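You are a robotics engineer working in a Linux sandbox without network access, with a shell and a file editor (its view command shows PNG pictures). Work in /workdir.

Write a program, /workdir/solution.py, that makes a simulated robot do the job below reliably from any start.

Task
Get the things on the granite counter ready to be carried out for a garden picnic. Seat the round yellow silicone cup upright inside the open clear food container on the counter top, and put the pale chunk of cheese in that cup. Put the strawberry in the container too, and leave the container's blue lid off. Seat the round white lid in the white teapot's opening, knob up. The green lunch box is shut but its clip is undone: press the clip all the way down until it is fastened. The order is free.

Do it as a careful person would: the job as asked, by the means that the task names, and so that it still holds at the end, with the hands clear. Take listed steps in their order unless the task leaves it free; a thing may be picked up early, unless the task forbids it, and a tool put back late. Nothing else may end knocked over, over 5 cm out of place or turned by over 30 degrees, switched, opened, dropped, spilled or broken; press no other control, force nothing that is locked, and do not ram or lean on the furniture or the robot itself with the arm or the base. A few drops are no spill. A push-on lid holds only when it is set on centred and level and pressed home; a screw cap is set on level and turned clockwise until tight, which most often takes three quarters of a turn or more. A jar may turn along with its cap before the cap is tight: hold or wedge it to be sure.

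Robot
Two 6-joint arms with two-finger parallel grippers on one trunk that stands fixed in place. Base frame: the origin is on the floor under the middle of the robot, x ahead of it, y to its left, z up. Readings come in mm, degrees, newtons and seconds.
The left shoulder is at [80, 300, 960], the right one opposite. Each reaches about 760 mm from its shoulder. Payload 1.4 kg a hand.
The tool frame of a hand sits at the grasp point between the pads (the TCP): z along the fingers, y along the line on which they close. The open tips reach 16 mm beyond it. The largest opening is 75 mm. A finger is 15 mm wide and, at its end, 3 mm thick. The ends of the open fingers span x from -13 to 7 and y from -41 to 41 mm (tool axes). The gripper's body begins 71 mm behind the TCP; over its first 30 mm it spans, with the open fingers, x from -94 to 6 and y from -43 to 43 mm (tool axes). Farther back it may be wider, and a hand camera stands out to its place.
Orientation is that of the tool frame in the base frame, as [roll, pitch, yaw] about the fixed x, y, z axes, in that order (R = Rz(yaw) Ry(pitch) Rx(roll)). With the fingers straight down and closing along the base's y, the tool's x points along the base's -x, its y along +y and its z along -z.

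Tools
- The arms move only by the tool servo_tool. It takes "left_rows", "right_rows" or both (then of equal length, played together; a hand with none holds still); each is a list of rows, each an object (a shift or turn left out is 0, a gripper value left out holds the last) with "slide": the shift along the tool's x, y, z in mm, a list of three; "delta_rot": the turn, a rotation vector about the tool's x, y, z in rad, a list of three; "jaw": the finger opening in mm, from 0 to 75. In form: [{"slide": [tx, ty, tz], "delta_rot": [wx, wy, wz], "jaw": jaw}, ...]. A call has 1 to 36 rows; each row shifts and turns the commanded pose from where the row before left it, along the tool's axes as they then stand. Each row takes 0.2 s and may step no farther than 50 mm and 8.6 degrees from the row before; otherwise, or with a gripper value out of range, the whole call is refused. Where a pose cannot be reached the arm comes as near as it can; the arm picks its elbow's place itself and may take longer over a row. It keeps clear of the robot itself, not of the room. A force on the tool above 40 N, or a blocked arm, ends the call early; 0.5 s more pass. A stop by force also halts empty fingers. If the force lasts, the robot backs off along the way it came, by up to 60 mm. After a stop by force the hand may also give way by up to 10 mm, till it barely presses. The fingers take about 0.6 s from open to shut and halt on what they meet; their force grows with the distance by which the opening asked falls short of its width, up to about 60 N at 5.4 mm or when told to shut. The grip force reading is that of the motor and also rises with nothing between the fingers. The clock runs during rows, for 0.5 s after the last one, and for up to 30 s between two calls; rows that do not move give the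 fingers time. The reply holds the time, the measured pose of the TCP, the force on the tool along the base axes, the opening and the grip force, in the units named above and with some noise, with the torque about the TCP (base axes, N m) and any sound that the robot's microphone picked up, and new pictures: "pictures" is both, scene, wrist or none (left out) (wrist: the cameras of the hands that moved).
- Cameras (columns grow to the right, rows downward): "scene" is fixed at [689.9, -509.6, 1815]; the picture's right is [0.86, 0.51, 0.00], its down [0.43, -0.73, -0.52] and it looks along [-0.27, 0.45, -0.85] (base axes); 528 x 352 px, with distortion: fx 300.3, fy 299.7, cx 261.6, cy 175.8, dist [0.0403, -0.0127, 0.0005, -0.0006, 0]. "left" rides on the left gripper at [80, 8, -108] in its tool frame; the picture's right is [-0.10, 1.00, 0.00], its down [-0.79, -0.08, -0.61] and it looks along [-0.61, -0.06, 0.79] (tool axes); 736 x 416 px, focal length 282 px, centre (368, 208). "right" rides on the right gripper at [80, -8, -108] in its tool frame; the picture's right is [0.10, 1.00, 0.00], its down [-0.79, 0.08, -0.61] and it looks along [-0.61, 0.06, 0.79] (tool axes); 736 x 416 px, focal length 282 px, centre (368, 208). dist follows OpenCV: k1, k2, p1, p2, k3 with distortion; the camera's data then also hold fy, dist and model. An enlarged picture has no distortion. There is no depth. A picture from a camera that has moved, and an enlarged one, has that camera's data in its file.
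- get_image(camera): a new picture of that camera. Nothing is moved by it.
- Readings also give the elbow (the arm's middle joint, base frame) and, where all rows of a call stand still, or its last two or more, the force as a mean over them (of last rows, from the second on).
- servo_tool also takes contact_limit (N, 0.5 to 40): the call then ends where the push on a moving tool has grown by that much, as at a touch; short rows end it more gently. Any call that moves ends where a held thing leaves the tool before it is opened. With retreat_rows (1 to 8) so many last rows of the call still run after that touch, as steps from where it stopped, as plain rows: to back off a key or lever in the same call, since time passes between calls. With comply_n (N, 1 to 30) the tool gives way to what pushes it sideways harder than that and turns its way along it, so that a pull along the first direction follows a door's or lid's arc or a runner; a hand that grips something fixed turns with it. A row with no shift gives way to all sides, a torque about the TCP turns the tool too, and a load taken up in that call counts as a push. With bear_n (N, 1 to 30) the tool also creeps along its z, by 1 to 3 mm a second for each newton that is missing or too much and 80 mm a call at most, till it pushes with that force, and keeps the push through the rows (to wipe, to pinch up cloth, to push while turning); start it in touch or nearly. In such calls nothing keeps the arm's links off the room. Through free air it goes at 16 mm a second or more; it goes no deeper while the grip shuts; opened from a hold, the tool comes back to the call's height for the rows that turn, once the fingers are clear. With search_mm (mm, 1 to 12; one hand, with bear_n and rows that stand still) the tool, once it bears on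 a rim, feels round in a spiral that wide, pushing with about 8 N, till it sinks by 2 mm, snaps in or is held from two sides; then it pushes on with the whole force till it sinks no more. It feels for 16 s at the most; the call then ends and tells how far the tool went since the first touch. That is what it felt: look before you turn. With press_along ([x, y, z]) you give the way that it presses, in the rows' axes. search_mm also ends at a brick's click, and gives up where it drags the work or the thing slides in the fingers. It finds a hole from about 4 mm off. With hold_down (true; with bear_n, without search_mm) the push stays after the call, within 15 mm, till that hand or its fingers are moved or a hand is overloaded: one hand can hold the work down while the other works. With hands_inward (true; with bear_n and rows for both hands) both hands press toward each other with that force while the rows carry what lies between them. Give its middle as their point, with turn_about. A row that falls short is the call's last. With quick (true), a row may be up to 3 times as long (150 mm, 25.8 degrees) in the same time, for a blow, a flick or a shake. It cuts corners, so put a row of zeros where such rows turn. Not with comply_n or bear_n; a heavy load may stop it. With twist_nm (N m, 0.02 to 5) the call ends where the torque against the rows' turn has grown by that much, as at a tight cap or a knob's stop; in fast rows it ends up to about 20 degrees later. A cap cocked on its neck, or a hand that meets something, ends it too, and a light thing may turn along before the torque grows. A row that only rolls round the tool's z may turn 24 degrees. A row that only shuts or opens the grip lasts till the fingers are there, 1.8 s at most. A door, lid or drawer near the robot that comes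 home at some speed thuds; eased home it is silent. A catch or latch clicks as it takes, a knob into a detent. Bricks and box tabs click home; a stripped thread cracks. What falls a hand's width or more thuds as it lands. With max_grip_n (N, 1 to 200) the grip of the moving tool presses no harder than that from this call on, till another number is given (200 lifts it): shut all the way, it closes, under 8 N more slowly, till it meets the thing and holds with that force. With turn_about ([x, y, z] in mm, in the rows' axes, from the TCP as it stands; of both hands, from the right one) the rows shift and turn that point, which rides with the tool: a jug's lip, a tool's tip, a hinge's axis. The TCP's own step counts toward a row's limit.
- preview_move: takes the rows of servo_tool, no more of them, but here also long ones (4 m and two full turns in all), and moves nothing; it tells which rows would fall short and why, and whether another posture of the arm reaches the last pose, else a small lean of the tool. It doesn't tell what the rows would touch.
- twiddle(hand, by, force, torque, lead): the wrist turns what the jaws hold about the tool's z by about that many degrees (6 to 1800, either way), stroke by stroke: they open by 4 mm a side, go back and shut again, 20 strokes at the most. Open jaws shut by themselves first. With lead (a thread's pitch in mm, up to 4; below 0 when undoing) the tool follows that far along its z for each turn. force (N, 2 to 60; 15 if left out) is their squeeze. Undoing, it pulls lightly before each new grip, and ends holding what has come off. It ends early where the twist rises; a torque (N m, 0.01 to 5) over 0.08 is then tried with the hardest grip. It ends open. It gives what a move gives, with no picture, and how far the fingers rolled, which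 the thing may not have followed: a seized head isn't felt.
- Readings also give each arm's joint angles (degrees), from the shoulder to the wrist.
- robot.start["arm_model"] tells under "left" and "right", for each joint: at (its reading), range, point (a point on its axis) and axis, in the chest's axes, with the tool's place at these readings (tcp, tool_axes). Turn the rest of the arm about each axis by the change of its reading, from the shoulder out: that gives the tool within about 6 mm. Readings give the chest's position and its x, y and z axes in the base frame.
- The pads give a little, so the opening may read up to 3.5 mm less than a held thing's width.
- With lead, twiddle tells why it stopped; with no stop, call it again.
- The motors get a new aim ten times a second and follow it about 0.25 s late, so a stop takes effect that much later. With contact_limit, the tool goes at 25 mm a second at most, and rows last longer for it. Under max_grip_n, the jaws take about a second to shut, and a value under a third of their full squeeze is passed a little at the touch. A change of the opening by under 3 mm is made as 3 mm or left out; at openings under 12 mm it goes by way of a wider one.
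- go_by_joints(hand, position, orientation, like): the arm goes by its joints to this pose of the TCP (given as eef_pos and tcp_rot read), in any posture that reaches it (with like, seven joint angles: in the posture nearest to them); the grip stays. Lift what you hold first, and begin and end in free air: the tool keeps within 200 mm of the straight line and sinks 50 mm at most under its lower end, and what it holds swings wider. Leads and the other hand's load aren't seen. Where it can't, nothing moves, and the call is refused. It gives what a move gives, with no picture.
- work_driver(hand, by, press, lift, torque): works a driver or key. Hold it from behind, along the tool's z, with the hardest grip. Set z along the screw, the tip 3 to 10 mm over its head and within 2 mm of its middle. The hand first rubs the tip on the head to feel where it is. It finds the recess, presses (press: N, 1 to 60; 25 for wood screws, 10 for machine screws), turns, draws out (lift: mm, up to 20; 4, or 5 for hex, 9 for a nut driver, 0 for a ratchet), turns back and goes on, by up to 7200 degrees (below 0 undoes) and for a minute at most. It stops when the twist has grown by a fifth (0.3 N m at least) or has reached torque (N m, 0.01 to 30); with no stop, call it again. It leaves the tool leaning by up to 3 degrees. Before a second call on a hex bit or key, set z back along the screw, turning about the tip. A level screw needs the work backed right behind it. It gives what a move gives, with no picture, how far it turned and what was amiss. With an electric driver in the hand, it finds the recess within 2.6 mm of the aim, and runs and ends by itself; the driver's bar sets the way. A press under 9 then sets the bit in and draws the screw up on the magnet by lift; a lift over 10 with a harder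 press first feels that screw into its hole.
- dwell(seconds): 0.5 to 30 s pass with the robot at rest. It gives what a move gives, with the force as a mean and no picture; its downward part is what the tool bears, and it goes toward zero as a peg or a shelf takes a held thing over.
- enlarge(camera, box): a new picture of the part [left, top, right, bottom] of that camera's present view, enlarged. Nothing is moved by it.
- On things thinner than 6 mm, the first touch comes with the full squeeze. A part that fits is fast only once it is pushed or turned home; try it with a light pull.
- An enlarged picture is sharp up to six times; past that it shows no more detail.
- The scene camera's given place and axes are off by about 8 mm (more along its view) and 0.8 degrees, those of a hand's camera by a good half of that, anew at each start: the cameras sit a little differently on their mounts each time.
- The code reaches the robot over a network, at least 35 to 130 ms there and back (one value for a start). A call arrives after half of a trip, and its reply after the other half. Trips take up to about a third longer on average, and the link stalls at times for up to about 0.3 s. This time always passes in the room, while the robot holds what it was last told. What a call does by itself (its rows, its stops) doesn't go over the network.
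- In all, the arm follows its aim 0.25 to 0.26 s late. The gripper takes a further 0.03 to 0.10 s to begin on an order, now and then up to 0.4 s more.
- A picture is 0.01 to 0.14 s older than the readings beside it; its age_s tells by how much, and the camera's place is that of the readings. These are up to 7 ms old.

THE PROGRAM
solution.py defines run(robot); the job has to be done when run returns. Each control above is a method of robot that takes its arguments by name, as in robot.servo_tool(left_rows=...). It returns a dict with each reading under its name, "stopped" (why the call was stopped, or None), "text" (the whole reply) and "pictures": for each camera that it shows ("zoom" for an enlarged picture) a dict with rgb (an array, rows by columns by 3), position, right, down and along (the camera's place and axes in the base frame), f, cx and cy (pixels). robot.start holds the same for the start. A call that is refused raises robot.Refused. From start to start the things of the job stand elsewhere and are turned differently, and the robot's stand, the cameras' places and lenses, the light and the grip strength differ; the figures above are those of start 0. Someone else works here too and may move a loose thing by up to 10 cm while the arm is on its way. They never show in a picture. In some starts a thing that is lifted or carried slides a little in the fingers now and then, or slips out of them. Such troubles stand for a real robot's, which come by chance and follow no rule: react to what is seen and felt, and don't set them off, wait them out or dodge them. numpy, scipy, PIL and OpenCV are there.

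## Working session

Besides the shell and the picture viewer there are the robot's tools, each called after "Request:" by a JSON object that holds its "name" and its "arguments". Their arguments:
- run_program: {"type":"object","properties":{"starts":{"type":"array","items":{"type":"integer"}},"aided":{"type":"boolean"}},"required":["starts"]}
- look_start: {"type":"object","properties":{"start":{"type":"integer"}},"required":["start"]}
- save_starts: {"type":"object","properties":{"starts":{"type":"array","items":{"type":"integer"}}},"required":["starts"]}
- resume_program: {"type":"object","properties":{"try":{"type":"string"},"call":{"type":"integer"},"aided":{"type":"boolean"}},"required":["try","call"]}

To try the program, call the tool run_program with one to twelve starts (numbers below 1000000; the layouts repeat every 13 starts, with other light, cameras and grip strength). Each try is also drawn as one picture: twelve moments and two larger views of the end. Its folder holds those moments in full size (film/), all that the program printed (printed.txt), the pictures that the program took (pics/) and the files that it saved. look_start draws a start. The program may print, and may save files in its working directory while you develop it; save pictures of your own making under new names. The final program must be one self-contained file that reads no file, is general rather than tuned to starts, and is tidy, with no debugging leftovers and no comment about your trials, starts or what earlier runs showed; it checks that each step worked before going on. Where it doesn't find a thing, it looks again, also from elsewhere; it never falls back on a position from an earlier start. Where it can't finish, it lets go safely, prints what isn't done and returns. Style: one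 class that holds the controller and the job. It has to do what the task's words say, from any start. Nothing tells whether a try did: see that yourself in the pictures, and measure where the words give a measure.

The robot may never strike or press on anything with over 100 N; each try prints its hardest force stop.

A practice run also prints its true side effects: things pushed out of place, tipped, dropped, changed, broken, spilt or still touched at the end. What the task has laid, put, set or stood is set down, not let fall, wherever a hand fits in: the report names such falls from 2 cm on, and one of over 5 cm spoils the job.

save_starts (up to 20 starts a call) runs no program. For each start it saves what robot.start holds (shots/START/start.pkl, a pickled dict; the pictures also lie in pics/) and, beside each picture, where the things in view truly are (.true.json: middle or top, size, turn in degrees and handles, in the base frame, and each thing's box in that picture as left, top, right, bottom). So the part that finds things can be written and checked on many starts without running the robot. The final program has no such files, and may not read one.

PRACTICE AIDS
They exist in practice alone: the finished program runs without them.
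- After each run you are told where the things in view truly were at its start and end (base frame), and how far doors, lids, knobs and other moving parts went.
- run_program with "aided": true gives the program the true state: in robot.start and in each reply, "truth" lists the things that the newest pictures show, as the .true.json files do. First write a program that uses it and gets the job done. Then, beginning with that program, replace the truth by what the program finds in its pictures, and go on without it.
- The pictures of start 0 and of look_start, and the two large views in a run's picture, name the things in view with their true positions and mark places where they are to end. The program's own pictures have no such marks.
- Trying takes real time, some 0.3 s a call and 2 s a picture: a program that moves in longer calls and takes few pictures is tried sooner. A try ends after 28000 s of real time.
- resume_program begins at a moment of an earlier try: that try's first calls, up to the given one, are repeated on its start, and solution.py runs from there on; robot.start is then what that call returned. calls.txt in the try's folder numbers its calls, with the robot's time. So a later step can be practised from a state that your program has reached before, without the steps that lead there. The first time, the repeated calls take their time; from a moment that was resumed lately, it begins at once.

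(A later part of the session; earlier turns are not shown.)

```bash
cd /workdir/dev; sed -n 520,1000p core.py
```

```text
            first, last = (self.slack(hand, *self.raised(hand, *end, height, height / 4))[0] for end in ends)
            ways += [[first, q], [last, q], [first, last, q]]
        ways.append([first, np.r_[first[0], -5, 70, 80, 0, first[5] / 2], np.r_[last[0], -5, 70, 80, 0, last[5] / 2], last, q])
        tried = []
        for way in ways:
            path = np.vstack([self.between(hand, a, b) for a, b in zip([q0] + way, way)])
            p, R = bent_pose(hand, np.vstack([q0, path]), self.errors[hand])
            room = np.minimum(*self.clearance(hand, p, R, gap))
            if self.held and self.held.hand == hand:
                load = THINGS[self.held.name].rough @ self.held.axes.T + self.held.place
                room = np.minimum(room, self.room(load @ flip(R) + p[:, None]).min(1))
            wanted = np.minimum(25, np.minimum(room[0] + norm(p - p[0]) / 5, room[-1] + norm(p - p[-1]) / 5) - 3)
            tried.append(((wanted - room).max(), path))
            if tried[-1][0] <= 0:
                break
        return min(tried, key=lambda way: way[0])[1]

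    def travel(self, hand, q, jaw=None):
        """Go to a posture round all that is in the way."""
        for _ in range(2):
            if self.follow(hand, *links(hand, self.way_to(hand, q, max(self.gap(hand), jaw or 0)))[4:], jaw=jaw):
                return
        raise Trouble('the arm did not get to its place')

    def park(self, hand):
        if abs(self.posture(hand) - self.mirrored(hand, PARK)).max() > 12:
            self.travel(hand, self.mirrored(hand, PARK))

    def go(self, hand, p, R, jaw=None):
        """Travel to a true pose, with the other arm out of the way."""
        self.park(OTHER[hand])
        self.travel(hand, self.slack(hand, p, R)[0], jaw)

    def vantage(self, target, distance, steep, used=()):
        """A hand, a free pose from which its camera sees a spot, and its heading there, unlike those used."""
        heading, dip, away, roll = (g.ravel() for g in np.meshgrid(
            np.arange(-105, 106, 15), steep + np.arange(-20, 11, 5), distance * np.array([.8, 1, 1.25]), np.arange(-105, 106, 15)))
        gaze = aimed(heading, 90 - dip, roll)
        R = gaze @ turn(1, 20)
        cost = ((dip - steep) / 10) ** 2 + (5 * np.log(away / distance)) ** 2 + 10 * (dip < 5)
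        for other in used:
            cost += 8 * np.exp(-((heading - other) / 40) ** 2)
        choices = []
        for hand in SIDE:
            p = target - away[:, None] * gaze[:, :, 2] - R @ self.mount[hand][0]
            q, slack = self.slack(hand, p, R)
            own = cost + (norm(q - self.posture(hand)) / 130) ** 2 + 4 * np.exp(-slack.clip(-50) / 5) + 1e3 * (p[:, 0] < 250)
            best = np.argsort(own)[:200]
            room = np.minimum(*self.clearance(hand, p[best], R[best], self.gap(hand)))
            own[best] += np.maximum(25 - room, 0) + 30 * bool(self.held and self.held.hand == hand)
            i = best[own[best].argmin()]
            choices.append((own[i], hand, p[i], R[i], heading[i]))
        return min(choices, key=lambda choice: choice[0])[1:]

    # ------------------------------------------------- knowing where the hands are

    def snap(self, hand):
        return self.robot.get_image(camera=hand)['pictures'][hand]

    def calibrate(self, hand, shots):
        """Find the camera's seat on the hand from the fingers' edges in (picture, opening) shots."""
        picture = shots[0][0]
        C = spin(unspin(self.reading(hand)[1].T @ np.c_[picture['right'], picture['down'], picture['along']]))
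        origin, centre = np.array([80, 8 * SIDE[hand], -108.0]), np.array([picture['cx'], picture['cy']]) - .5

        def pixels(points, shift, twist=(0, 0, 0)):
            d = ((points - origin) @ C - shift) @ spin(twist)
            return d[..., :2] / d[..., 2:] * picture['f'] + centre

        z, x = np.linspace(14, -45, 30), np.linspace(-4, -40, 20)
        outlines = []
        for shot, gap in shots:
            outer = np.c_[np.full(30, 6.3), gap / 2 + np.interp(z, FINGER_Z, FINGER_THICK), z]
            inner = np.c_[x, gap / 2 - .7 - .052 * x, np.interp(x, BACK_X, BACK_Z)]
            tip = np.array([[6.5, gap / 2 + .8, 16], [6.5, gap / 2 + 1.2, 16]])
            points, normals = [], []
            for side in (1, -1):
                for curve, outward in ((outer, side), (inner, -side), (tip, 0)):
                    points.append(curve * [1, side, 1])
                    n = np.gradient(pixels(points[-1], 0), axis=0)[:, ::-1] * [1, -1]
                    normals.append(n / norm(n)[:, None] * np.sign(n[:, :1]) * outward if outward else [[0, -1]] * 2)
            outlines.append((np.vstack(points), np.vstack(normals), blur(np.sqrt(shot['rgb'].max(2) * 1.0), .7)))
        across = np.arange(-12, 12.1, .6)
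        shifts = np.stack(np.meshgrid(across, across, np.arange(-24, 25, 1.5)), -1).reshape(-1, 41, 1, 3)
        scores = np.zeros(shifts.shape[:2])
        for points, n, grey in outlines:
            u = pixels(points[::2], shifts).reshape(len(shifts), -1, 2)
            step = 2 * np.tile(n[::2], (41, 1))
            scores += np.clip(sample(grey, u + step) - sample(grey, u - step), -1, 2).reshape(len(shifts), 41, -1).mean(2)
        seat = np.r_[shifts.reshape(-1, 3)[scores.argmax()], 0, 0, 0]
        for reach in (4, 2, 2):
            t, seen = np.arange(-reach, reach + .01, .1), []
            for points, n, grey in outlines:
                u = pixels(points, seat[:3], seat[3:])[:, None] + n[:, None] * t[:, None]
                rise = sample(grey ** 2, u + .7 * n[:, None]) - sample(grey ** 2, u - .7 * n[:, None])
                i = rise.argmax(1)
                ok = (rise.max(1) > 8) & (i > 0) & (i < len(t) - 1)
                seen.append((points[ok], u[ok, i[ok]], n[ok]))
            points, u, n = map(np.vstack, zip(*seen))
            seat = optimize.least_squares(
                lambda s: np.r_[((pixels(points, s[:3], s[3:]) - u) * n).sum(1), s[:3] / 8, s[3:] / .6],
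                seat, loss='soft_l1', f_scale=.4).x
        self.mount[hand] = origin + C @ seat[:3], C @ spin(seat[3:])

    def view_of(self, hand, picture):
        """A hand camera's picture with the camera's likely pose and the hand masked out."""
        p, R = self.pose(hand)
        origin, C = self.mount[hand]
        K = np.array([[picture['f'], 0, picture['cx'] - .5], [0, picture['f'], picture['cy'] - .5], [0, 0, 1]])
        view = SimpleNamespace(hand=hand, q=self.posture(hand) - self.lag[hand], rgb=picture['rgb'], K=K,
                               p=p + R @ origin, C=R @ C, sure=False)
        g = self.gap(hand) / 2
        finger = np.array([[7, g - 1, 17], [7, g + 3, 17], [-5, g - 1, 16], [7, g + 24, -46], [7, g + 24, -62],
                           [-40, g + 24, -62], [-70, g, -55], [-22, g - 1, 2], [7, g, -62]])
        body = np.array([[7, -50, -53], [7, 50, -53], [-60, 50, -110], [-60, -50, -110]])
        free = np.full(view.rgb.shape[:2], 255, np.uint8)
        for part in (finger, finger * [1, -1, 1], body):
            cv2.fillConvexPoly(free, cv2.convexHull(project(view, part @ R.T + p).astype(np.int32)), 0)
        view.free = cv2.erode(free, np.ones((5, 5), np.uint8))
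        view.grey = np.log(view.rgb.mean(2, dtype=np.float32) + 10)
        return view

    @staticmethod
    def flatten(view, image, grid, size, height=0.0):
        """A picture drawn as a map of a level plane, and the mm that one of its pixels covers there."""
        H = plane_to_picture(view, height) @ grid
        flat = cv2.warpPerspective(image, H, size, flags=cv2.WARP_INVERSE_MAP | cv2.INTER_LINEAR,
                                   borderMode=cv2.BORDER_REPLICATE)
        free = cv2.warpPerspective(view.free, H, size, flags=cv2.WARP_INVERSE_MAP) > 0
        dx = (grid[0, 0] * np.arange(size[0]) + grid[0, 2] - view.p[0]).astype(np.float32)
        dy = (grid[1, 1] * np.arange(size[1]) + grid[1, 2] - view.p[1]).astype(np.float32)[:, None]
        drop = max(view.p[2] - TOP - height, 1e-3)
        depth = dx * view.C[0, 2] + dy * view.C[1, 2] - drop * view.C[2, 2]
        grain = depth * np.sqrt(dx * dx + dy * dy + drop ** 2) / drop / view.K[0, 0]
        return flat, np.where(free & (depth > 20), grain, 1e6)

    def speckle(self, view):
        """The granite's pattern as this view shows it from above, and its weight."""
        flat, grain = self.flatten(view, view.grey, FINE, FINE_SIZE)
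        flat = blur(flat, .7) - blur(flat, 4)
        usable = grain < 5
        return (flat / (np.sqrt(blur(flat * flat, 5)) + .02) * usable).astype(np.float32), \
            (usable / (1 + grain ** 2)).astype(np.float32)

    @staticmethod
    def match(first, second, search, most=150):
        """Places on two maps of the granite that show the same spot."""
        half, s = 12, int(search / FINE[0, 0])
        shared = ((first[1] > 0) & (second[1] > 0)).astype(np.uint8)
        shared = cv2.erode(shared, np.ones((2 * half + 1,) * 2, np.uint8), borderValue=0)
        step = int(np.clip(np.sqrt(shared.sum() / most), 7, 20))
        padded, found = np.pad(second[0], s), []
        for j, i in np.argwhere(shared[::step, ::step]) * step:
            c = cv2.matchTemplate(padded[j - half:j + half + 2 * s + 1, i - half:i + half + 2 * s + 1],
                                  first[0][j - half:j + half + 1, i - half:i + half + 1], cv2.TM_CCOEFF_NORMED)
            _, best, _, (x, y) = cv2.minMaxLoc(c)
            if best > .5 and 0 < x < 2 * s and 0 < y < 2 * s:
                peak_x, peak_y = 2 * best - c[y, x - 1] - c[y, x + 1], 2 * best - c[y - 1, x] - c[y + 1, x]
                if min(peak_x, peak_y) > .04:
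                    found.append([i, j, i + x - s + (c[y, x + 1] - c[y, x - 1]) / 2 / peak_x,
                                  j + y - s + (c[y + 1, x] - c[y - 1, x]) / 2 / peak_y])
        if len(found) < 10:
            return None
        a, b = mapped(FINE, np.array(found)[:, :2]), mapped(FINE, np.array(found)[:, 2:])
        H, agree = cv2.findHomography(a, b, cv2.RANSAC, 2.5, maxIters=5000)
        return None if H is None or agree.sum() < 10 else (a[agree[:, 0] > 0], b[agree[:, 0] > 0])

    def knit(self, views):
        """Move the views' poses till all of them show one and the same counter top."""
        expected = [(view.p, view.C) for view in views]
        pull = np.array([1 / 8] * 3 + [1 / 3] * 3) ** 2
        for search in (60, 25, 5):
            maps, ties = [self.speckle(view) for view in views], []
            for i in range(len(views)):
                for j in range(i):
                    pair = self.match(maps[i], maps[j], search)
                    if pair:
                        ties.append((i, j, mapped(plane_to_picture(views[i]), pair[0]),
                                     mapped(plane_to_picture(views[j]), pair[1])))
            for slack in (5, 5, 5, 1, 1, 1):
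                Hs = [[plane_to_picture(view, 0, nudge) for nudge in np.vstack([np.zeros(6), np.eye(6) * .01])]
                      for view in views]
                A = np.diag(np.tile(pull, len(views)))
                b = -np.concatenate([pull * np.r_[view.p - p, unspin(view.C @ C.T)] for view, (p, C) in zip(views, expected)])
                for i, j, u, w in ties:
                    steps = [Hs[j][0] @ np.linalg.inv(H) for H in Hs[i]] + [H @ np.linalg.inv(Hs[i][0]) for H in Hs[j][1:]]
                    miss = np.array([np.c_[mapped(H, u) - w, mapped(np.linalg.inv(H), w) - u] for H in steps])
                    miss /= 1.5 * np.sqrt(1 + (norm(miss[0])[:, None] / slack) ** 2)
                    J = (miss[1:] - miss[0]).reshape(12, -1) / .01
                    own = np.r_[6 * i:6 * i + 6, 6 * j:6 * j + 6]
                    A[np.ix_(own, own)] += J @ J.T
                    b[own] -= J @ miss[0].ravel()
                for view, nudge in zip(views, np.linalg.solve(A, b).reshape(-1, 6)):
                    view.p, view.C = view.p + nudge[:3], spin(nudge[3:]) @ view.C
        for k, view in enumerate(views):
            view.granite = np.vstack([np.zeros((0, 2))] + [tie[2 + tie[:2].index(k)] for tie in ties if k in tie[:2]])
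            view.sure = len(view.granite) >= 40
            view.doubt = np.diag([.3] * 3 + [.08] * 3) ** 2

    def arm_misfit(self, hand, errors, fixes, scale=1.0):
        """How far the camera poses that were seen lie from those of the arm's model."""
        p, R = bent_pose(hand, np.array([fix.q for fix in fixes]), errors)
        origin, C = self.mount[hand]
        pivot = np.array([500, 0, TOP])
        seen = (np.array([fix.p for fix in fixes]) - pivot) * scale + pivot
        miss = np.c_[p + R @ origin - seen, unspin(R @ C @ flip(np.array([fix.C for fix in fixes])))]
        return np.r_[np.concatenate([fix.weight @ m for fix, m in zip(fixes, miss)]), errors / ARM_SPREAD]

    @staticmethod
    def weighed(view, roughness):
        doubt = view.doubt + np.diag([roughness] * 3 + [roughness / 4] * 3) ** 2
        return SimpleNamespace(q=view.q, p=view.p, C=view.C, doubt=view.doubt,
                               weight=np.linalg.inv(np.linalg.cholesky(doubt)))

    def map_counter(self, views):
        """From the survey's views: the granite's map, the arms' errors and the counter's front edge."""
        self.knit(views)
        views = [view for view in views if view.sure]
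        for hand in SIDE:
            self.fixes[hand] = [self.weighed(view, .7) for view in views if view.hand == hand]
            if len(self.fixes[hand]) < 2:
                raise Trouble('the counter top was not recognised')
        n = len(ARM_SPREAD)
        x = optimize.least_squares(
            lambda x: np.r_[self.arm_misfit('left', x[:n], self.fixes['left'], 1 + x[-1] / 100),
                            self.arm_misfit('right', x[n:-1], self.fixes['right'], 1 + x[-1] / 100), x[-1] / .5],
            np.zeros(2 * n + 1)).x
        self.errors = {'left': x[:n], 'right': x[n:-1]}
        for item in views + self.fixes['left'] + self.fixes['right']:
            item.p = item.p + (item.p - [500, 0, TOP]) * x[-1] / 100
        maps = [self.speckle(view) for view in views]
        agree, count = 0, 1e-6
        for i, (pattern, weight) in enumerate(maps):
            self.add_to_map(pattern, weight)
            for other, other_weight in maps[:i]:
                agree = agree + (pattern * other * weight * other_weight).sum(0)
                count = count + (weight * other_weight).sum(0)
        agree = agree / (count + 1)
        self.edge = FINE[0, 2] + FINE[0, 0] * np.argmin(np.cumsum(agree[:240] - np.percentile(agree[:300], 80) / 2))
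        for view in views:
            self.add_cues(view)
        return views

    def add_to_map(self, pattern, weight):
        weight = np.minimum(weight, .5) ** 2
        self.texture = (self.texture * self.cover + pattern * weight) / (self.cover + weight + 1e-9)
        self.cover = self.cover + weight

    def register(self, view):
        """Fix a view's pose against the granite's map."""
        p0, C0 = view.p, view.C
        cover = self.cover * (FINE[0, 0] * np.arange(FINE_SIZE[0]) + FINE[0, 2] > self.edge)
        for rise in (0, -8, 8, -16):
            view.p, view.C = p0 + rise * UP, C0
            for search, least in ((45, 10), (12, 15), (5, 20)):
                pair = self.match(self.speckle(view), (self.texture, cover), search, 400)
                if pair is None or len(pair[0]) < least:
                    break
                view.granite = mapped(plane_to_picture(view), pair[0])
                view.p, view.C = p0, C0
                fit = optimize.least_squares(
                    lambda x: np.r_[(mapped(np.linalg.inv(plane_to_picture(view, 0, x)), view.granite) - pair[1]).ravel() / .6,
                                    x[:3] / 5, x[3:] / 1.5], np.zeros(6), loss='soft_l1')
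                view.p, view.C = p0 + fit.x[:3], spin(fit.x[3:]) @ C0
            else:
                if norm(fit.x[:3]) < 30 and norm(fit.x[3:]) < 6:
                    view.doubt, view.sure = 2 * np.linalg.inv(fit.jac.T @ fit.jac), True
                    return
        view.p, view.C = p0, C0

    def look(self, hand):
        """Take a picture, and learn from it where the hand truly is; if that is far off, it may still be settling."""
        for again in (False, True):
            view = self.view_of(hand, self.snap(hand))
            expected = view.p
            if view.p[2] > TOP + 25:
                self.register(view)
            if again or norm(view.p - expected) < 4:
                break
            self.play(hand, [{}] * 6)
        if view.sure:
            fixes = self.fixes[hand][-24:] + [self.weighed(view, .1)]
            self.errors[hand] = optimize.least_squares(lambda x: self.arm_misfit(hand, x, fixes), self.errors[hand]).x
            self.fixes[hand].append(self.weighed(view, .7))
        self.add_cues(view)
        return view

    # -------------------------------------------------------- finding the things

    def add_cues(self, view):
        """Colour cues against the granite's own colour, and where each thing's colour shows."""
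        if view.sure:
            self.white[view.hand] = np.median(sample(np.log(blur(view.rgb, 4) + 8), view.granite[None, :3000])[0], 0)
        level = np.log(blur(view.rgb, .7) + 8) - self.white[view.hand]
        r, g, b = np.moveaxis(np.exp(level), 2, 0)
        warm, gold, light = level[..., 0] - level[..., 1], level[..., 1] - level[..., 2], level.mean(2)
        pale, cool = gold - 1.15 * warm, -warm - gold
        if view.sure:
            cool = cool - self.light_on_granite(view, cool)
        view.cues = {'cool': cool / .15, 'pale': ramp(pale, -.3, .25) * 2.75 - 1.25 * ramp(pale, .4, .7),
                     'yellow': (r + g - 2 * b) / .9, 'red': warm / .7,
                     'green': (2.15 * g - b - 1.15 * r) / .55}
        coloured = cv2.morphologyEx(((abs(pale) > .13) | (cool > .45)).astype(np.uint8), cv2.MORPH_OPEN, np.ones((2, 2)))
        leafy = ((warm < -.08) & (gold > .2)).astype(np.uint8)
        view.clear = {cue: view.free for cue in view.cues}
        for cue, other in (('cool', coloured), ('red', leafy)):
            view.clear[cue] = view.free * (1 - cv2.dilate(other, np.ones((3, 3))))
        grey = ramp(cool, .03, .13) * (1 - coloured)
        view.shows = {
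            'box': ramp(-warm, .03, .12) * ramp(gold, .15, .35),
            'cup': ramp(gold, .55, .85) * ramp(-abs(warm - .2), -.4, -.25),
            'berry': ramp(warm, .2, .45) * ramp(warm - gold, .1, .3),
            'cheese': ramp(pale, .08, .16) * ramp(-pale, -.5, -.38) * ramp(warm, -.14, -.08),
            'teapot': grey * ramp(light, -.4, 0), 'lid': grey * ramp(light, 0, .2), 'container': grey}

    @staticmethod
    def light_on_granite(view, tint):
        """The smooth part of a tint that comes from the light, judged at the spots known to be granite."""
        H = plane_to_picture(view)
        spots, values = mapped(np.linalg.inv(H), view.granite), sample(blur(tint, 3), view.granite[None])[0]
        low, high = np.percentile(spots, (2, 98), axis=0)

        def terms(places):
            x, y = np.moveaxis((np.clip(places, low, high) - (low + high) / 2) / 200, -1, 0)
            return np.stack([np.ones_like(x), x, y, x * x, x * y, y * y], -1)

        A, weight = terms(spots), np.ones(len(spots))
        for _ in range(8):
            field = np.linalg.solve((A.T * weight) @ A + .3 * np.eye(6), (A.T * weight) @ values)
            miss = values - A @ field
            weight = 1 / (1 + (miss / np.where(miss > 0, .02, .05)) ** 2)
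        return cv2.warpPerspective((terms(CELLS) @ field).astype(np.float32), H @ COARSE, tint.shape[::-1],
                                   borderMode=cv2.BORDER_REPLICATE)

    def evidence(self, views, name, heights):
        """A map of how much of a thing's colour the views show at these heights."""
        total, count = 0, .5
        for view in views:
            for height in heights:
                flat, grain = self.flatten(view, blur(view.shows[name], 1.2), COARSE, COARSE_SIZE, height)
                total, count = total + flat * (grain < 14) / len(heights), count + (grain < 14) / len(heights)
        return (total / count).astype(np.float32)

    def likely_places(self, views, name, near=None, within=130):
        """The places, best first, where a blob of the thing's colour and size stands."""
        thing = THINGS[name]
        x, y = CELLS[..., 0], CELLS[..., 1]
        r = np.hypot(*np.mgrid[-38:39, -38:39]) * COARSE[0, 0]
        disc, ring = r <= thing.radius, abs(r - 1.5 * thing.radius - 12) < 10
        score = cv2.filter2D(self.evidence(views, name, thing.heights), -1, disc / disc.sum() - .7 * ring / ring.sum())
        allowed = x > self.edge + thing.radius / 2
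        if near is not None:
            allowed &= np.hypot(x - near[0], y - near[1]) < within
        for other, at in self.at.items():
            if other != name and near is None:
                allowed &= np.hypot(x - at[0], y - at[1]) > .7 * (THINGS[other].radius + thing.radius)
        peaks = allowed & (score > .08) & (score == ndimage.maximum_filter(score, 9))
        return np.c_[x[peaks], y[peaks]][np.argsort(-score[peaks])[:3]]

    @staticmethod
    def contour(view, points, most):
        """Spots along a hull's outline, each as a blend of two of its points, with their outward normals."""
        u = project(view, points)
        i = cv2.convexHull(u.astype(np.float32), returnPoints=False)[:, 0]
        j = np.roll(i, -1)
        side = u[j] - u[i]
        length = norm(side) + 1e-9
        start = np.r_[0, np.cumsum(length)]
        s = np.linspace(0, start[-1], int(np.clip(start[-1] / 3, 16, most)), endpoint=False)
        k = np.searchsorted(start, s, 'right') - 1
        part = ((s - start[k]) / length[k])[:, None]
        return lambda p: p[i[k]] * (1 - part) + p[j[k]] * part, side[k, ::-1] * [1, -1] / length[k, None]

    def scan(self, views, name, place):
        """The pose near a rough place at which a thing's outline meets the strongest edges."""
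        thing = THINGS[name]
        step = 2 + thing.radius / 15
        shifts = np.c_[np.mgrid[-6:7, -6:7].reshape(2, -1).T * step, np.zeros(169)]
        scores = np.zeros((len(thing.yaws), len(shifts)))
        for view in views:
            depth = (np.r_[place, TOP] - view.p) @ view.C[:, 2]
            if depth < thing.radius:
                continue
            across = max(1.5, step * view.K[0, 0] / depth)
            cue = blur(view.cues[thing.cue], across / 2)
            for score, yaw in zip(scores, thing.yaws):
                points = placed(thing.hull, standing(*place, yaw))
                spots, normal = self.contour(view, points, 48)
                u = project(view, spots(points) + shifts[:, None])
                inner, outer = u - across * normal, u + across * normal
                clear = np.minimum(*(sample(view.clear[thing.cue], w) for w in (inner, outer))) > 250
                score += (np.clip(sample(cue, inner) - sample(cue, outer), -.3, .7) * clear).mean(1)
        k, i = np.unravel_index(scores.argmax(), scores.shape)
        return standing(*place + shifts[i, :2], thing.yaws[k])

    def hidden(self, view, name, spots):
        """Which spots of a thing lie behind other things."""
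        way = view.p - spots
        rays = spots[:, None] + (way / norm(way)[:, None])[:, None] * np.arange(3, min(norm(way).min(), 180), 2)[:, None]
        return self.room(rays, (name, 'counter')).min(1, initial=1) < 0

    def outline(self, view, name, points, search):
        """Seek the edges of a thing's outline in a view, up to so many mm from where its hull's points put them."""
        cue = THINGS[name].cue
        depth = (points - view.p) @ view.C[:, 2]
        if depth.min() < 15:
            return None
        spots, normal = self.contour(view, points, 120)
        on = project(view, spots(points))
        reach = np.clip(np.ceil(search * view.K[0, 0] / depth.mean()), 2, 60)
        t = np.arange(-reach - 2, reach + 2.01, .5)
        probes = on[:, None] + normal[:, None] * t[:, None]
        windows = np.lib.stride_tricks.sliding_window_view
        clear = windows(sample(view.clear[cue], probes) > 250, 9, 1).all(2)
        clear &= ~self.hidden(view, name, spots(points))[:, None]
        drop = windows(sample(view.cues[cue], probes), 9, 1) @ (np.array([.3, .6, 1, .8, 0, -.8, -1, -.6, -.3]) / 2.7) * clear
        t = t[4:-4]
        best = np.clip((drop * (1 - .3 * (t / reach) ** 2)).argmax(1), 1, len(t) - 2)
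        a, b, c = (drop[np.arange(len(on)), best + d] for d in (-1, 0, 1))
        offset = t[best] + .25 * np.clip((c - a) / np.maximum(2 * b - a - c, 1e-6), -1, 1)
        weight = np.minimum(b / .6, 1) * (b >= np.maximum(a, c)) * (b > .2)
        return SimpleNamespace(view=view, spots=spots, normal=normal, edge=on + normal * offset[:, None],
                               weight=weight, open=clear[:, len(t) // 2],
                               near=abs(offset) < 1 + 1.2 * view.K[0, 0] / depth.mean())

    def fit(self, views, name, shape, count, searches):
        """Fit a thing's hull shape(x), whose `count` values scatter by 1 about 0, to its outlines.

        Gives x, the share of the outline that is borne out, and how much of it shows.
        """
        x = np.zeros(count)
        for search in searches + (3,):
            lines = [line for line in (self.outline(view, name, shape(x), search) for view in views)
                     if line and line.open.sum() > 3]
            if not lines:
                return x, 0.0, 0.0

            def misfit(y):
                points = shape(y)
                return np.concatenate([
                    ((project(n.view, n.spots(points)) - n.edge) * n.normal).sum(1) * n.weight for n in lines] + [y])

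            x = optimize.least_squares(misfit, x, loss='cauchy', f_scale=max(.7, search / 4), max_nfev=12).x
        support = sum((n.weight * n.near * n.open).sum() for n in lines) / sum(n.open.sum() for n in lines)
        return x, support, sum(n.open.mean() for n in lines)

    def refine(self, views, name, at, searches=(8, 4), rise=0, tilt=0):
        """A thing's pose near `at`, with so much freedom to rise and tilt, and how well its outline bears that out."""
        thing = THINGS[name]
        spread = np.array([30, 30, rise, tilt, tilt, 30 * thing.core.any()])
        loose = np.diag(spread)[spread > 0]
        x, support, shown = self.fit(views, name, lambda x: placed(thing.hull, at + x @ loose), len(loose), searches)
        return at + x @ loose, support * (shown > .3)

    def find(self, views, name, near=None):
        """Where a thing stands, or None, and how well its outline bears that out."""
        rise = 0 if any(view.sure for view in views) else 10
        tries = [self.refine(views, name, near, rise=rise)] if near is not None else []
        if not tries or tries[0][1] < .55:
            for place in self.likely_places(views, name, near):
                at, support = self.refine(views, name, self.scan(views, name, place), (10, 5), rise)
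                if near is None:
                    tries.append((at, support))
                elif norm(at[:2] - near[:2]) > 8:
                    at[5] = near[5] + ((at[5] - near[5] + 90) % 180 - 90) * THINGS[name].core.any()
                    tries.append((at, support - .1))
        return max(tries, key=lambda fit: fit[1], default=(None, 0.0))

    def leaning_cup(self, views, at):
        """The pose near `at` that fits the cup best if it may lean any way."""
        starts = [at + np.r_[turn(2, heading)[:2, :2] @ [0, 5], 10, turn(2, heading)[:2, :2] @ [25, 0], 0] for heading in range(0, 360, 45)]
        return max((self.refine(views, 'cup', start, rise=6, tilt=10) for start in [at] + starts), key=lambda fit: fit[1])

    @staticmethod
    def filled(view, name, at):
        """The share of a thing's silhouette that shows its colour."""
        area = np.zeros_like(view.free)
        cv2.fillConvexPoly(area, cv2.convexHull(project(view, placed(THINGS[name].hull, at)).astype(np.int32)), 255)
        return view.shows[name][(area & view.free) > 0].sum() / (np.count_nonzero(area & view.free) + 20)

    def teapot_yaw(self, views, at):
```

```bash
cd /workdir/dev; sed -n 1000,1300p core.py
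```

```text
    def teapot_yaw(self, views, at):
        """The heading of the teapot's handle."""
        yaws = np.arange(0, 360, 3.0)
        points = THINGS['teapot'].extras[:, :3] @ flip(turn(2, yaws)) + at[:3]
        total, count = 0, 1e-6
        for view in views:
            free = view.free.copy()
            cv2.fillConvexPoly(free, cv2.convexHull(project(view, placed(THINGS['teapot'].hull, at)).astype(np.int32)), 0)
            u = project(view, points)
            seen = sample(free, u) > 250
            total, count = total + (sample(view.shows['teapot'], u) - .4) * seen, count + seen
        turned = (yaws - self.at['teapot'][5] + 180) % 360 - 180 if 'teapot' in self.at else 0
        return yaws[np.argmax((total / (count + 1)).sum(1) - np.minimum((turned / 25) ** 2, 4))]

    def survey(self):
        """Raise the hands, learn the cameras' seats, map the counter and find everything on it."""
        views = []
        for hand in SIDE:
            p, _ = self.reading(hand)
            self.line(hand, np.array([300, p[1], 1010]), aimed(0, 5))
            self.swing(hand, self.mirrored(hand, PARK))
        for hand in SIDE:
            self.swing(hand, self.mirrored(hand, SURVEY[0]))
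            shots = []
            for opening in (75, 36):
                self.jaws(hand, opening)
                shots.append((self.snap(hand), self.gap(hand)))
            self.calibrate(hand, shots)
            views.append(self.view_of(hand, shots[-1][0]))
            for posture in SURVEY[1:]:
                self.swing(hand, self.mirrored(hand, posture), jaw=12)
                views.append(self.view_of(hand, self.snap(hand)))
            self.swing(hand, self.mirrored(hand, PARK))
        views = self.map_counter(views)
        for name in THINGS:
            at, support = self.find(views, name)
            if support > .3:
                self.note(name, at, views)

    def within(self, name, host):
        """Whether a thing's middle is over the hollow of another."""
        if name == host or name not in self.at or host not in self.at:
            return False
        thing, at = THINGS[host], self.at[host]
        offset = abs((self.at[name][:2] - at[:2]) @ turn(2, at[5])[:2, :2]) - thing.core
        return norm(offset.clip(0)) < {'container': 18, 'cup': 12, 'teapot': 55}[host]

    def outermost(self, name):
        return 'container' if self.within(name, 'container') else name

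    def note(self, name, at, views=()):
        """Take down where a thing is now; what is in the container has gone along with it."""
        if name == 'container':
            for other in [other for other in ('berry', 'cup', 'cheese') if self.within(other, name)]:
                spun = (at[5] - self.at[name][5] + 90) % 180 - 90
                self.at[other][:3] = at[:3] + turn(2, spun) @ (self.at[other][:3] - self.at[name][:3])
                self.at[other][5] += spun
        if name == 'teapot' and views and (name not in self.at or norm(at[:2] - self.at[name][:2]) > 8):
            at[5] = self.teapot_yaw(views, at)
        self.at[name] = at
        self.doubted.discard(name)

    def views_of(self, target, distance, steep):
        """More and more views of a spot, each from another side."""
        views, used = [], []
        for _ in range(3):
            hand, p, R, heading = self.vantage(target, distance, steep, used)
            self.go(hand, p, R)
            views.append(self.look(hand))
            used.append(heading)
            yield views

    def locate(self, name):
        """Find a thing anew: near where it was, from more and more sides, then all over the counter."""
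        if name in self.at:
            near = standing(*self.at[name][[0, 1, 5]])
            for views in self.views_of(near[:3] + 25 * UP, 260, 55):
                at, support = self.find(views, name, near)
                self.debug('locate', name, at, support)
                if support > .5:
                    return self.note(name, at, views)
            del self.at[name]
        views = []
        for hand in SIDE:
            self.park(OTHER[hand])
            for posture in SURVEY:
                self.travel(hand, self.mirrored(hand, posture))
                views.append(self.look(hand))
        at, support = self.find(views, name)
        if support < .3:
            raise Trouble(f'the {name} was not found')
        self.note(name, at, views)

    # ------------------------------------------------------ taking and putting

    def turnings(self, name, at, step=10):
        """The poses that a thing at `at` may be taken to have: any yaw, if it is round."""
        yaws = [at[5]] if THINGS[name].core.any() else range(0, 360, step)
        return np.array([np.r_[at[:5], yaw] for yaw in yaws])

    def goals(self, name, count):
        """Poses at which a thing may be let go where the job wants it, and what speaks against each."""
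        how = HANDLING[name]
        u = self.chance.uniform(-1, 1, (count, 6))
        local = np.mean(how.spots, 1) + np.ptp(how.spots, axis=1) * u[:, :3] / 2
        if name == 'berry':
            local[:, 0] = np.sign(local[:, 0]) * 16 + .6 * local[:, 0]
        poses = np.c_[placed(local, self.at[how.host]), u[:, 3:] * [how.lean, how.lean, 180]]
        poses[:, 2] += poses[:, 2] - placed(THINGS[name].hull, poses)[..., 2].min(1)
        cost = (local[:, 2] - how.spots[2][0]) / (4 if name == 'cup' else 10) + (u[:, 3:5] ** 2).sum(1) * how.lean / 15
        if how.host == 'container':
            cost += self.own_risk(name, poses)
        if name == 'cup' and 'berry' in self.at:
            cost += 3 * np.exp((42 - norm(poses[:, :2] - self.at['berry'][:2])) / 3)
        if name == 'berry':
            cost += self.crowding(poses)
        return poses[cost < cost.min() + 6], cost[cost < cost.min() + 6]

    def crowding(self, berries):
        """How hard the berry, at each of these poses, makes it to get the cup in beside it."""
        if 'cup' not in self.at or self.within('cup', 'container'):
            return 0
        how = HANDLING['cup']
        cups, cost = self.goals('cup', 700)
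        cost += np.min([self.stances(hand, 'cup', how.pinch, cups, how.narrow).risk.min(1) for hand in SIDE], 0).clip(0, 20)
        return (cost - cost.min() + 3 * np.exp((42 - norm(berries[:, None, :2] - cups[:, :2])) / 3)).min(1)

    def free_spots(self, name, yaws=(-180, 180), count=150):
        """Poses on the front part of the counter at which there is room for a thing."""
        low = [self.edge + THINGS[name].radius + 22, -400, TOP + 2, 0, 0, yaws[0]]
        poses = self.chance.uniform(low, [self.edge + 200, 400, TOP + 2, 0, 0, yaws[1]], (count, 6))
        return poses[self.room(placed(THINGS[name].rough, poses), (name, 'counter')).min(1) > 25]

    def plan(self, name, goals, cost, sliding=False):
        """The least risky hand and pinch to take a thing to one of these goals."""
        how, takes, plans = HANDLING[name], self.turnings(name, self.at[name]), []
        stages = [takes[0] + (goals - takes[0]) * part for part in (.25, .5, .75)] if sliding else []
        for hand in SIDE:
            take = self.stances(hand, name, how.pinch, takes, how.wide).risk
            put = self.stances(hand, name, how.pinch, goals, how.narrow).risk + np.reshape(cost, (-1, 1))
            for poses in stages:
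                put += self.stances(hand, name, how.pinch, poses, 0).risk / 2 + self.own_risk(name, poses)[:, None]
            risk = take.min(0) + put.min(0)
            k = risk.argmin()
            plans.append(SimpleNamespace(risk=risk[k], hand=hand, pinch=k, yaw=takes[take[:, k].argmin(), 5],
                                         goal=goals[put[:, k].argmin()]))
        return min(plans, key=lambda plan: plan.risk)

    def relay(self, name, goals, cost):
        """The risk of taking a thing to its goal in two legs, and the spot on the counter between them."""
        how, spots = HANDLING[name], self.free_spots(name)
        poses = np.vstack([self.turnings(name, spot, 20) for spot in spots])
        first, second = [], []
        for hand in SIDE:
            take = self.stances(hand, name, how.pinch, self.turnings(name, self.at[name]), how.wide).risk.min(0)
            put = (self.stances(hand, name, how.pinch, goals, how.narrow).risk + cost[:, None]).min(0)
            there = self.stances(hand, name, how.pinch, poses, how.wide).risk.reshape(len(spots), -1, len(put)).min(1)
            first.append((take + there).min(1))
            second.append((there + put).min(1))
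        risk = np.min(first, 0) + np.min(second, 0) + norm(spots[:, :2] - self.at[name][:2]) / 400
        return risk.min(), spots[risk.argmin()]

    def confirm(self, hand, name, at, trust):
        """The pose of a thing about to be gripped, as the hand's camera shows it; a shift under `trust` is followed."""
        view = self.look(hand)
        seen, support = self.find([view], name, at)
        self.debug('take', name, seen, support, at, view)
        if support > .4 and norm(seen[:2] - at[:2]) < trust:
            return seen
        if support > .5 and view.sure and norm(seen[:2] - at[:2]) < 12:
            return seen
        hidden = self.hidden(view, name, placed(THINGS[name].rough, at)).mean() > .4
        if support > .5 and view.sure or not hidden and self.filled(view, name, at) < .3:
            raise Trouble(f'the {name} is not where it was')
        return at

    def grip(self, name, plan):
        """Go for a thing, watching it all the way, and shut the fingers on it."""
        how, hand, k = HANDLING[name], plan.hand, plan.pinch
        at = np.r_[self.at[name][:5], plan.yaw]
        width = how.pinch.width[k]

        def grasp():
            return placed(how.pinch.p[k], at)[0], axes_of(at) @ how.pinch.R[k]

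        self.go(hand, *self.hover(hand, *grasp(), 70), width + how.wide)
        for trust in (12, 6):
            if self.sighted(hand):
                at = self.confirm(hand, name, at, trust)
            self.reach(hand, *self.nodded(hand, *grasp(), 28), 2.5)
        if self.mend(hand, grasp()[0], 1.5, 5) > 10:
            raise Trouble(f'something is in the way of the {name}')
        if self.sighted(hand):
            at = self.confirm(hand, name, at, 6)
            self.mend(hand, grasp()[0], 2.5, 5)
        p, R = self.pose(hand)
        self.jaws(hand, 0, max_grip_n=how.squeeze)
        place = (at[:3] - p) @ R
        place[1] = -how.pinch.p[k] @ how.pinch.R[k][:, 1]
        self.held = SimpleNamespace(name=name, hand=hand, place=place, axes=R.T @ axes_of(at), width=width,
                                    out=how.pinch.out[k] @ how.pinch.R[k], down=-UP @ R * [1, 0, 1])
        self.debug('shut', name)
        if not self.feels_held():
            self.held = None
            self.jaws(hand, width + how.wide)
            raise Trouble(f'the fingers missed the {name}')

    def feels_held(self):
        return max(self.held.width - 10, .6) < self.gap(self.held.hand) < self.held.width + 10

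    def held_at(self):
        p, R = self.pose(self.held.hand)
        return pose_of(p + R @ self.held.place, R @ self.held.axes)

    def take(self, name, plan):
        """Grip a thing and lift it."""
        self.grip(name, plan)
        hand, at = plan.hand, self.at.pop(name)
        self.lift(hand, (66 if at[2] - TOP > 1 else 36) * UP)
        if not self.sighted(hand):
            self.line(hand, *self.hover(hand, *self.pose(hand), 35))
        self.check_hold(self.look(hand))

    def check_hold(self, view):
        """Make sure that the thing is still in the fingers, and see whether it has slid or turned in them."""
        held, thing = self.held, THINGS[self.held.name]
        if not self.feels_held():
            raise Trouble(f'the {held.name} slipped out of the fingers')
        if view is None:
            return
        p, R = self.pose(held.hand)
        across = np.array([.83, 0, .56])
        slip = held.down / norm(held.down) if held.down @ across > .6 else across
        ways = np.array([[*3 * slip, 0, 0, 0, 0], [0, 0, 0, 0, 4, 0, 0], [0, 0, 0, 0, 0, 0, .1], [*2 * turn(1, 90) @ slip, 0, 0, 0, 0],
                         [0, 1, 0, 0, 0, 0, 0], [0, 0, 0, 2, 0, 0, 0], [0, 0, 0, 0, 0, 2, 0]])
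        ways = ways[{'berry': [0], 'cheese': [0, 1], 'cup': [0, 1, 2], 'lid': [0, 1, 3, 4, 5, 6]}[held.name]]

        def hold(change):
            S, pads = spin(change[3:6]), np.array([0, 0, 8])
            return pads + S @ (held.place - pads) + change[:3], S @ held.axes

        def hull(change):
            place, axes = hold(change)
            return (thing.hull @ axes.T + place) * [1, 1 - change[6], 1] @ R.T + p

        fits = []
        for slid in (0, 3, 6):
            x, support, shown = self.fit([view], held.name, lambda x: hull(x @ ways + slid * ways[0]), len(ways), (8, 4))
            fits.append((support * (shown > .45) - .02 * slid, x @ ways + slid * ways[0]))
        support, change = max(fits, key=lambda fit: fit[0])
        was = self.held_at(); print('   hold', np.round(change, 2))  #dev
        if support > .4:
            held.place, held.axes = hold(change)
        self.debug('in hand', held.name, self.held_at(), support, was, view)

    def put(self, goals, cost, host=None, checked=False):
        """Set the held thing down at the best of these goals; tells False if their host has to be found anew first."""
        held, hand, how = self.held, self.held.hand, HANDLING[self.held.name]
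        pinch = SimpleNamespace(p=-(held.place @ held.axes)[None], R=held.axes.T[None], out=(held.out @ held.axes)[None],
                                width=np.array([self.gap(hand)]))
        risk = self.stances(hand, held.name, pinch, goals, how.narrow).risk[:, 0] + cost
        if risk.min() > 25:
            raise Trouble(f'there is no room to set the {held.name} down')
        goal = goals[risk.argmin()].copy()
        anchor = host and self.outermost(host)
        base = self.at.get(anchor)
        over = self.at[host][2] + how.over - goal[2] if host else 30
        easing = host == 'teapot'
        print('   put risk', risk.min(), host and (goal[:3] - base[:3]) @ axes_of(base))  #dev

        def stance(height):
            R = axes_of(goal) @ held.axes.T
            return self.nodded(hand, goal[:3] - R @ held.place, R, height)

        def back_off():
            self.lift(hand, (stance(over + 5)[0] - self.pose(hand)[0]) * UP)
            return False

        self.go(hand, *self.hover(hand, *stance(over), 15))
        for first, height in ((True, over), (False, over), (False, .45 * over)):
            if not first:
                self.reach(hand, *stance(height), 2.5)
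            view = self.look(hand) if self.sighted(hand) else None
            self.check_hold(view)
            seen, support = self.find([view], anchor, base) if view and host else (base, 0)
            self.debug('host', anchor or held.name, seen, support, base, view)
            shift = norm(seen[:2] - base[:2]) + abs(seen[5] - base[5]) if support > .4 else np.inf
            if shift < (12 if first or view and view.sure else 6):
                if shift > 4 or not view.sure:
                    goal[:3], base = seen[:3] + turn(2, seen[5] - base[5]) @ (goal[:3] - base[:3]), seen
            elif host and first and not checked or support > .5 and view.sure:
                return back_off()
        self.reach(hand, *stance(height), 2)
        if self.mend(hand, stance(10 * easing)[0], 1.2, 5) > 12 and host or easing and not self.ease_in(hand, goal[2]):
            return back_off()
        self.debug('down', held.name, self.held_at(), 0, goal)
        self.release(self.at[host][2] + how.rest - TOP if host else 0)
        return True

    def ease_in(self, hand, level):
        """Circle the lid under the soft arm's light push till its plug drops in; tells False if nothing bears it."""
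```

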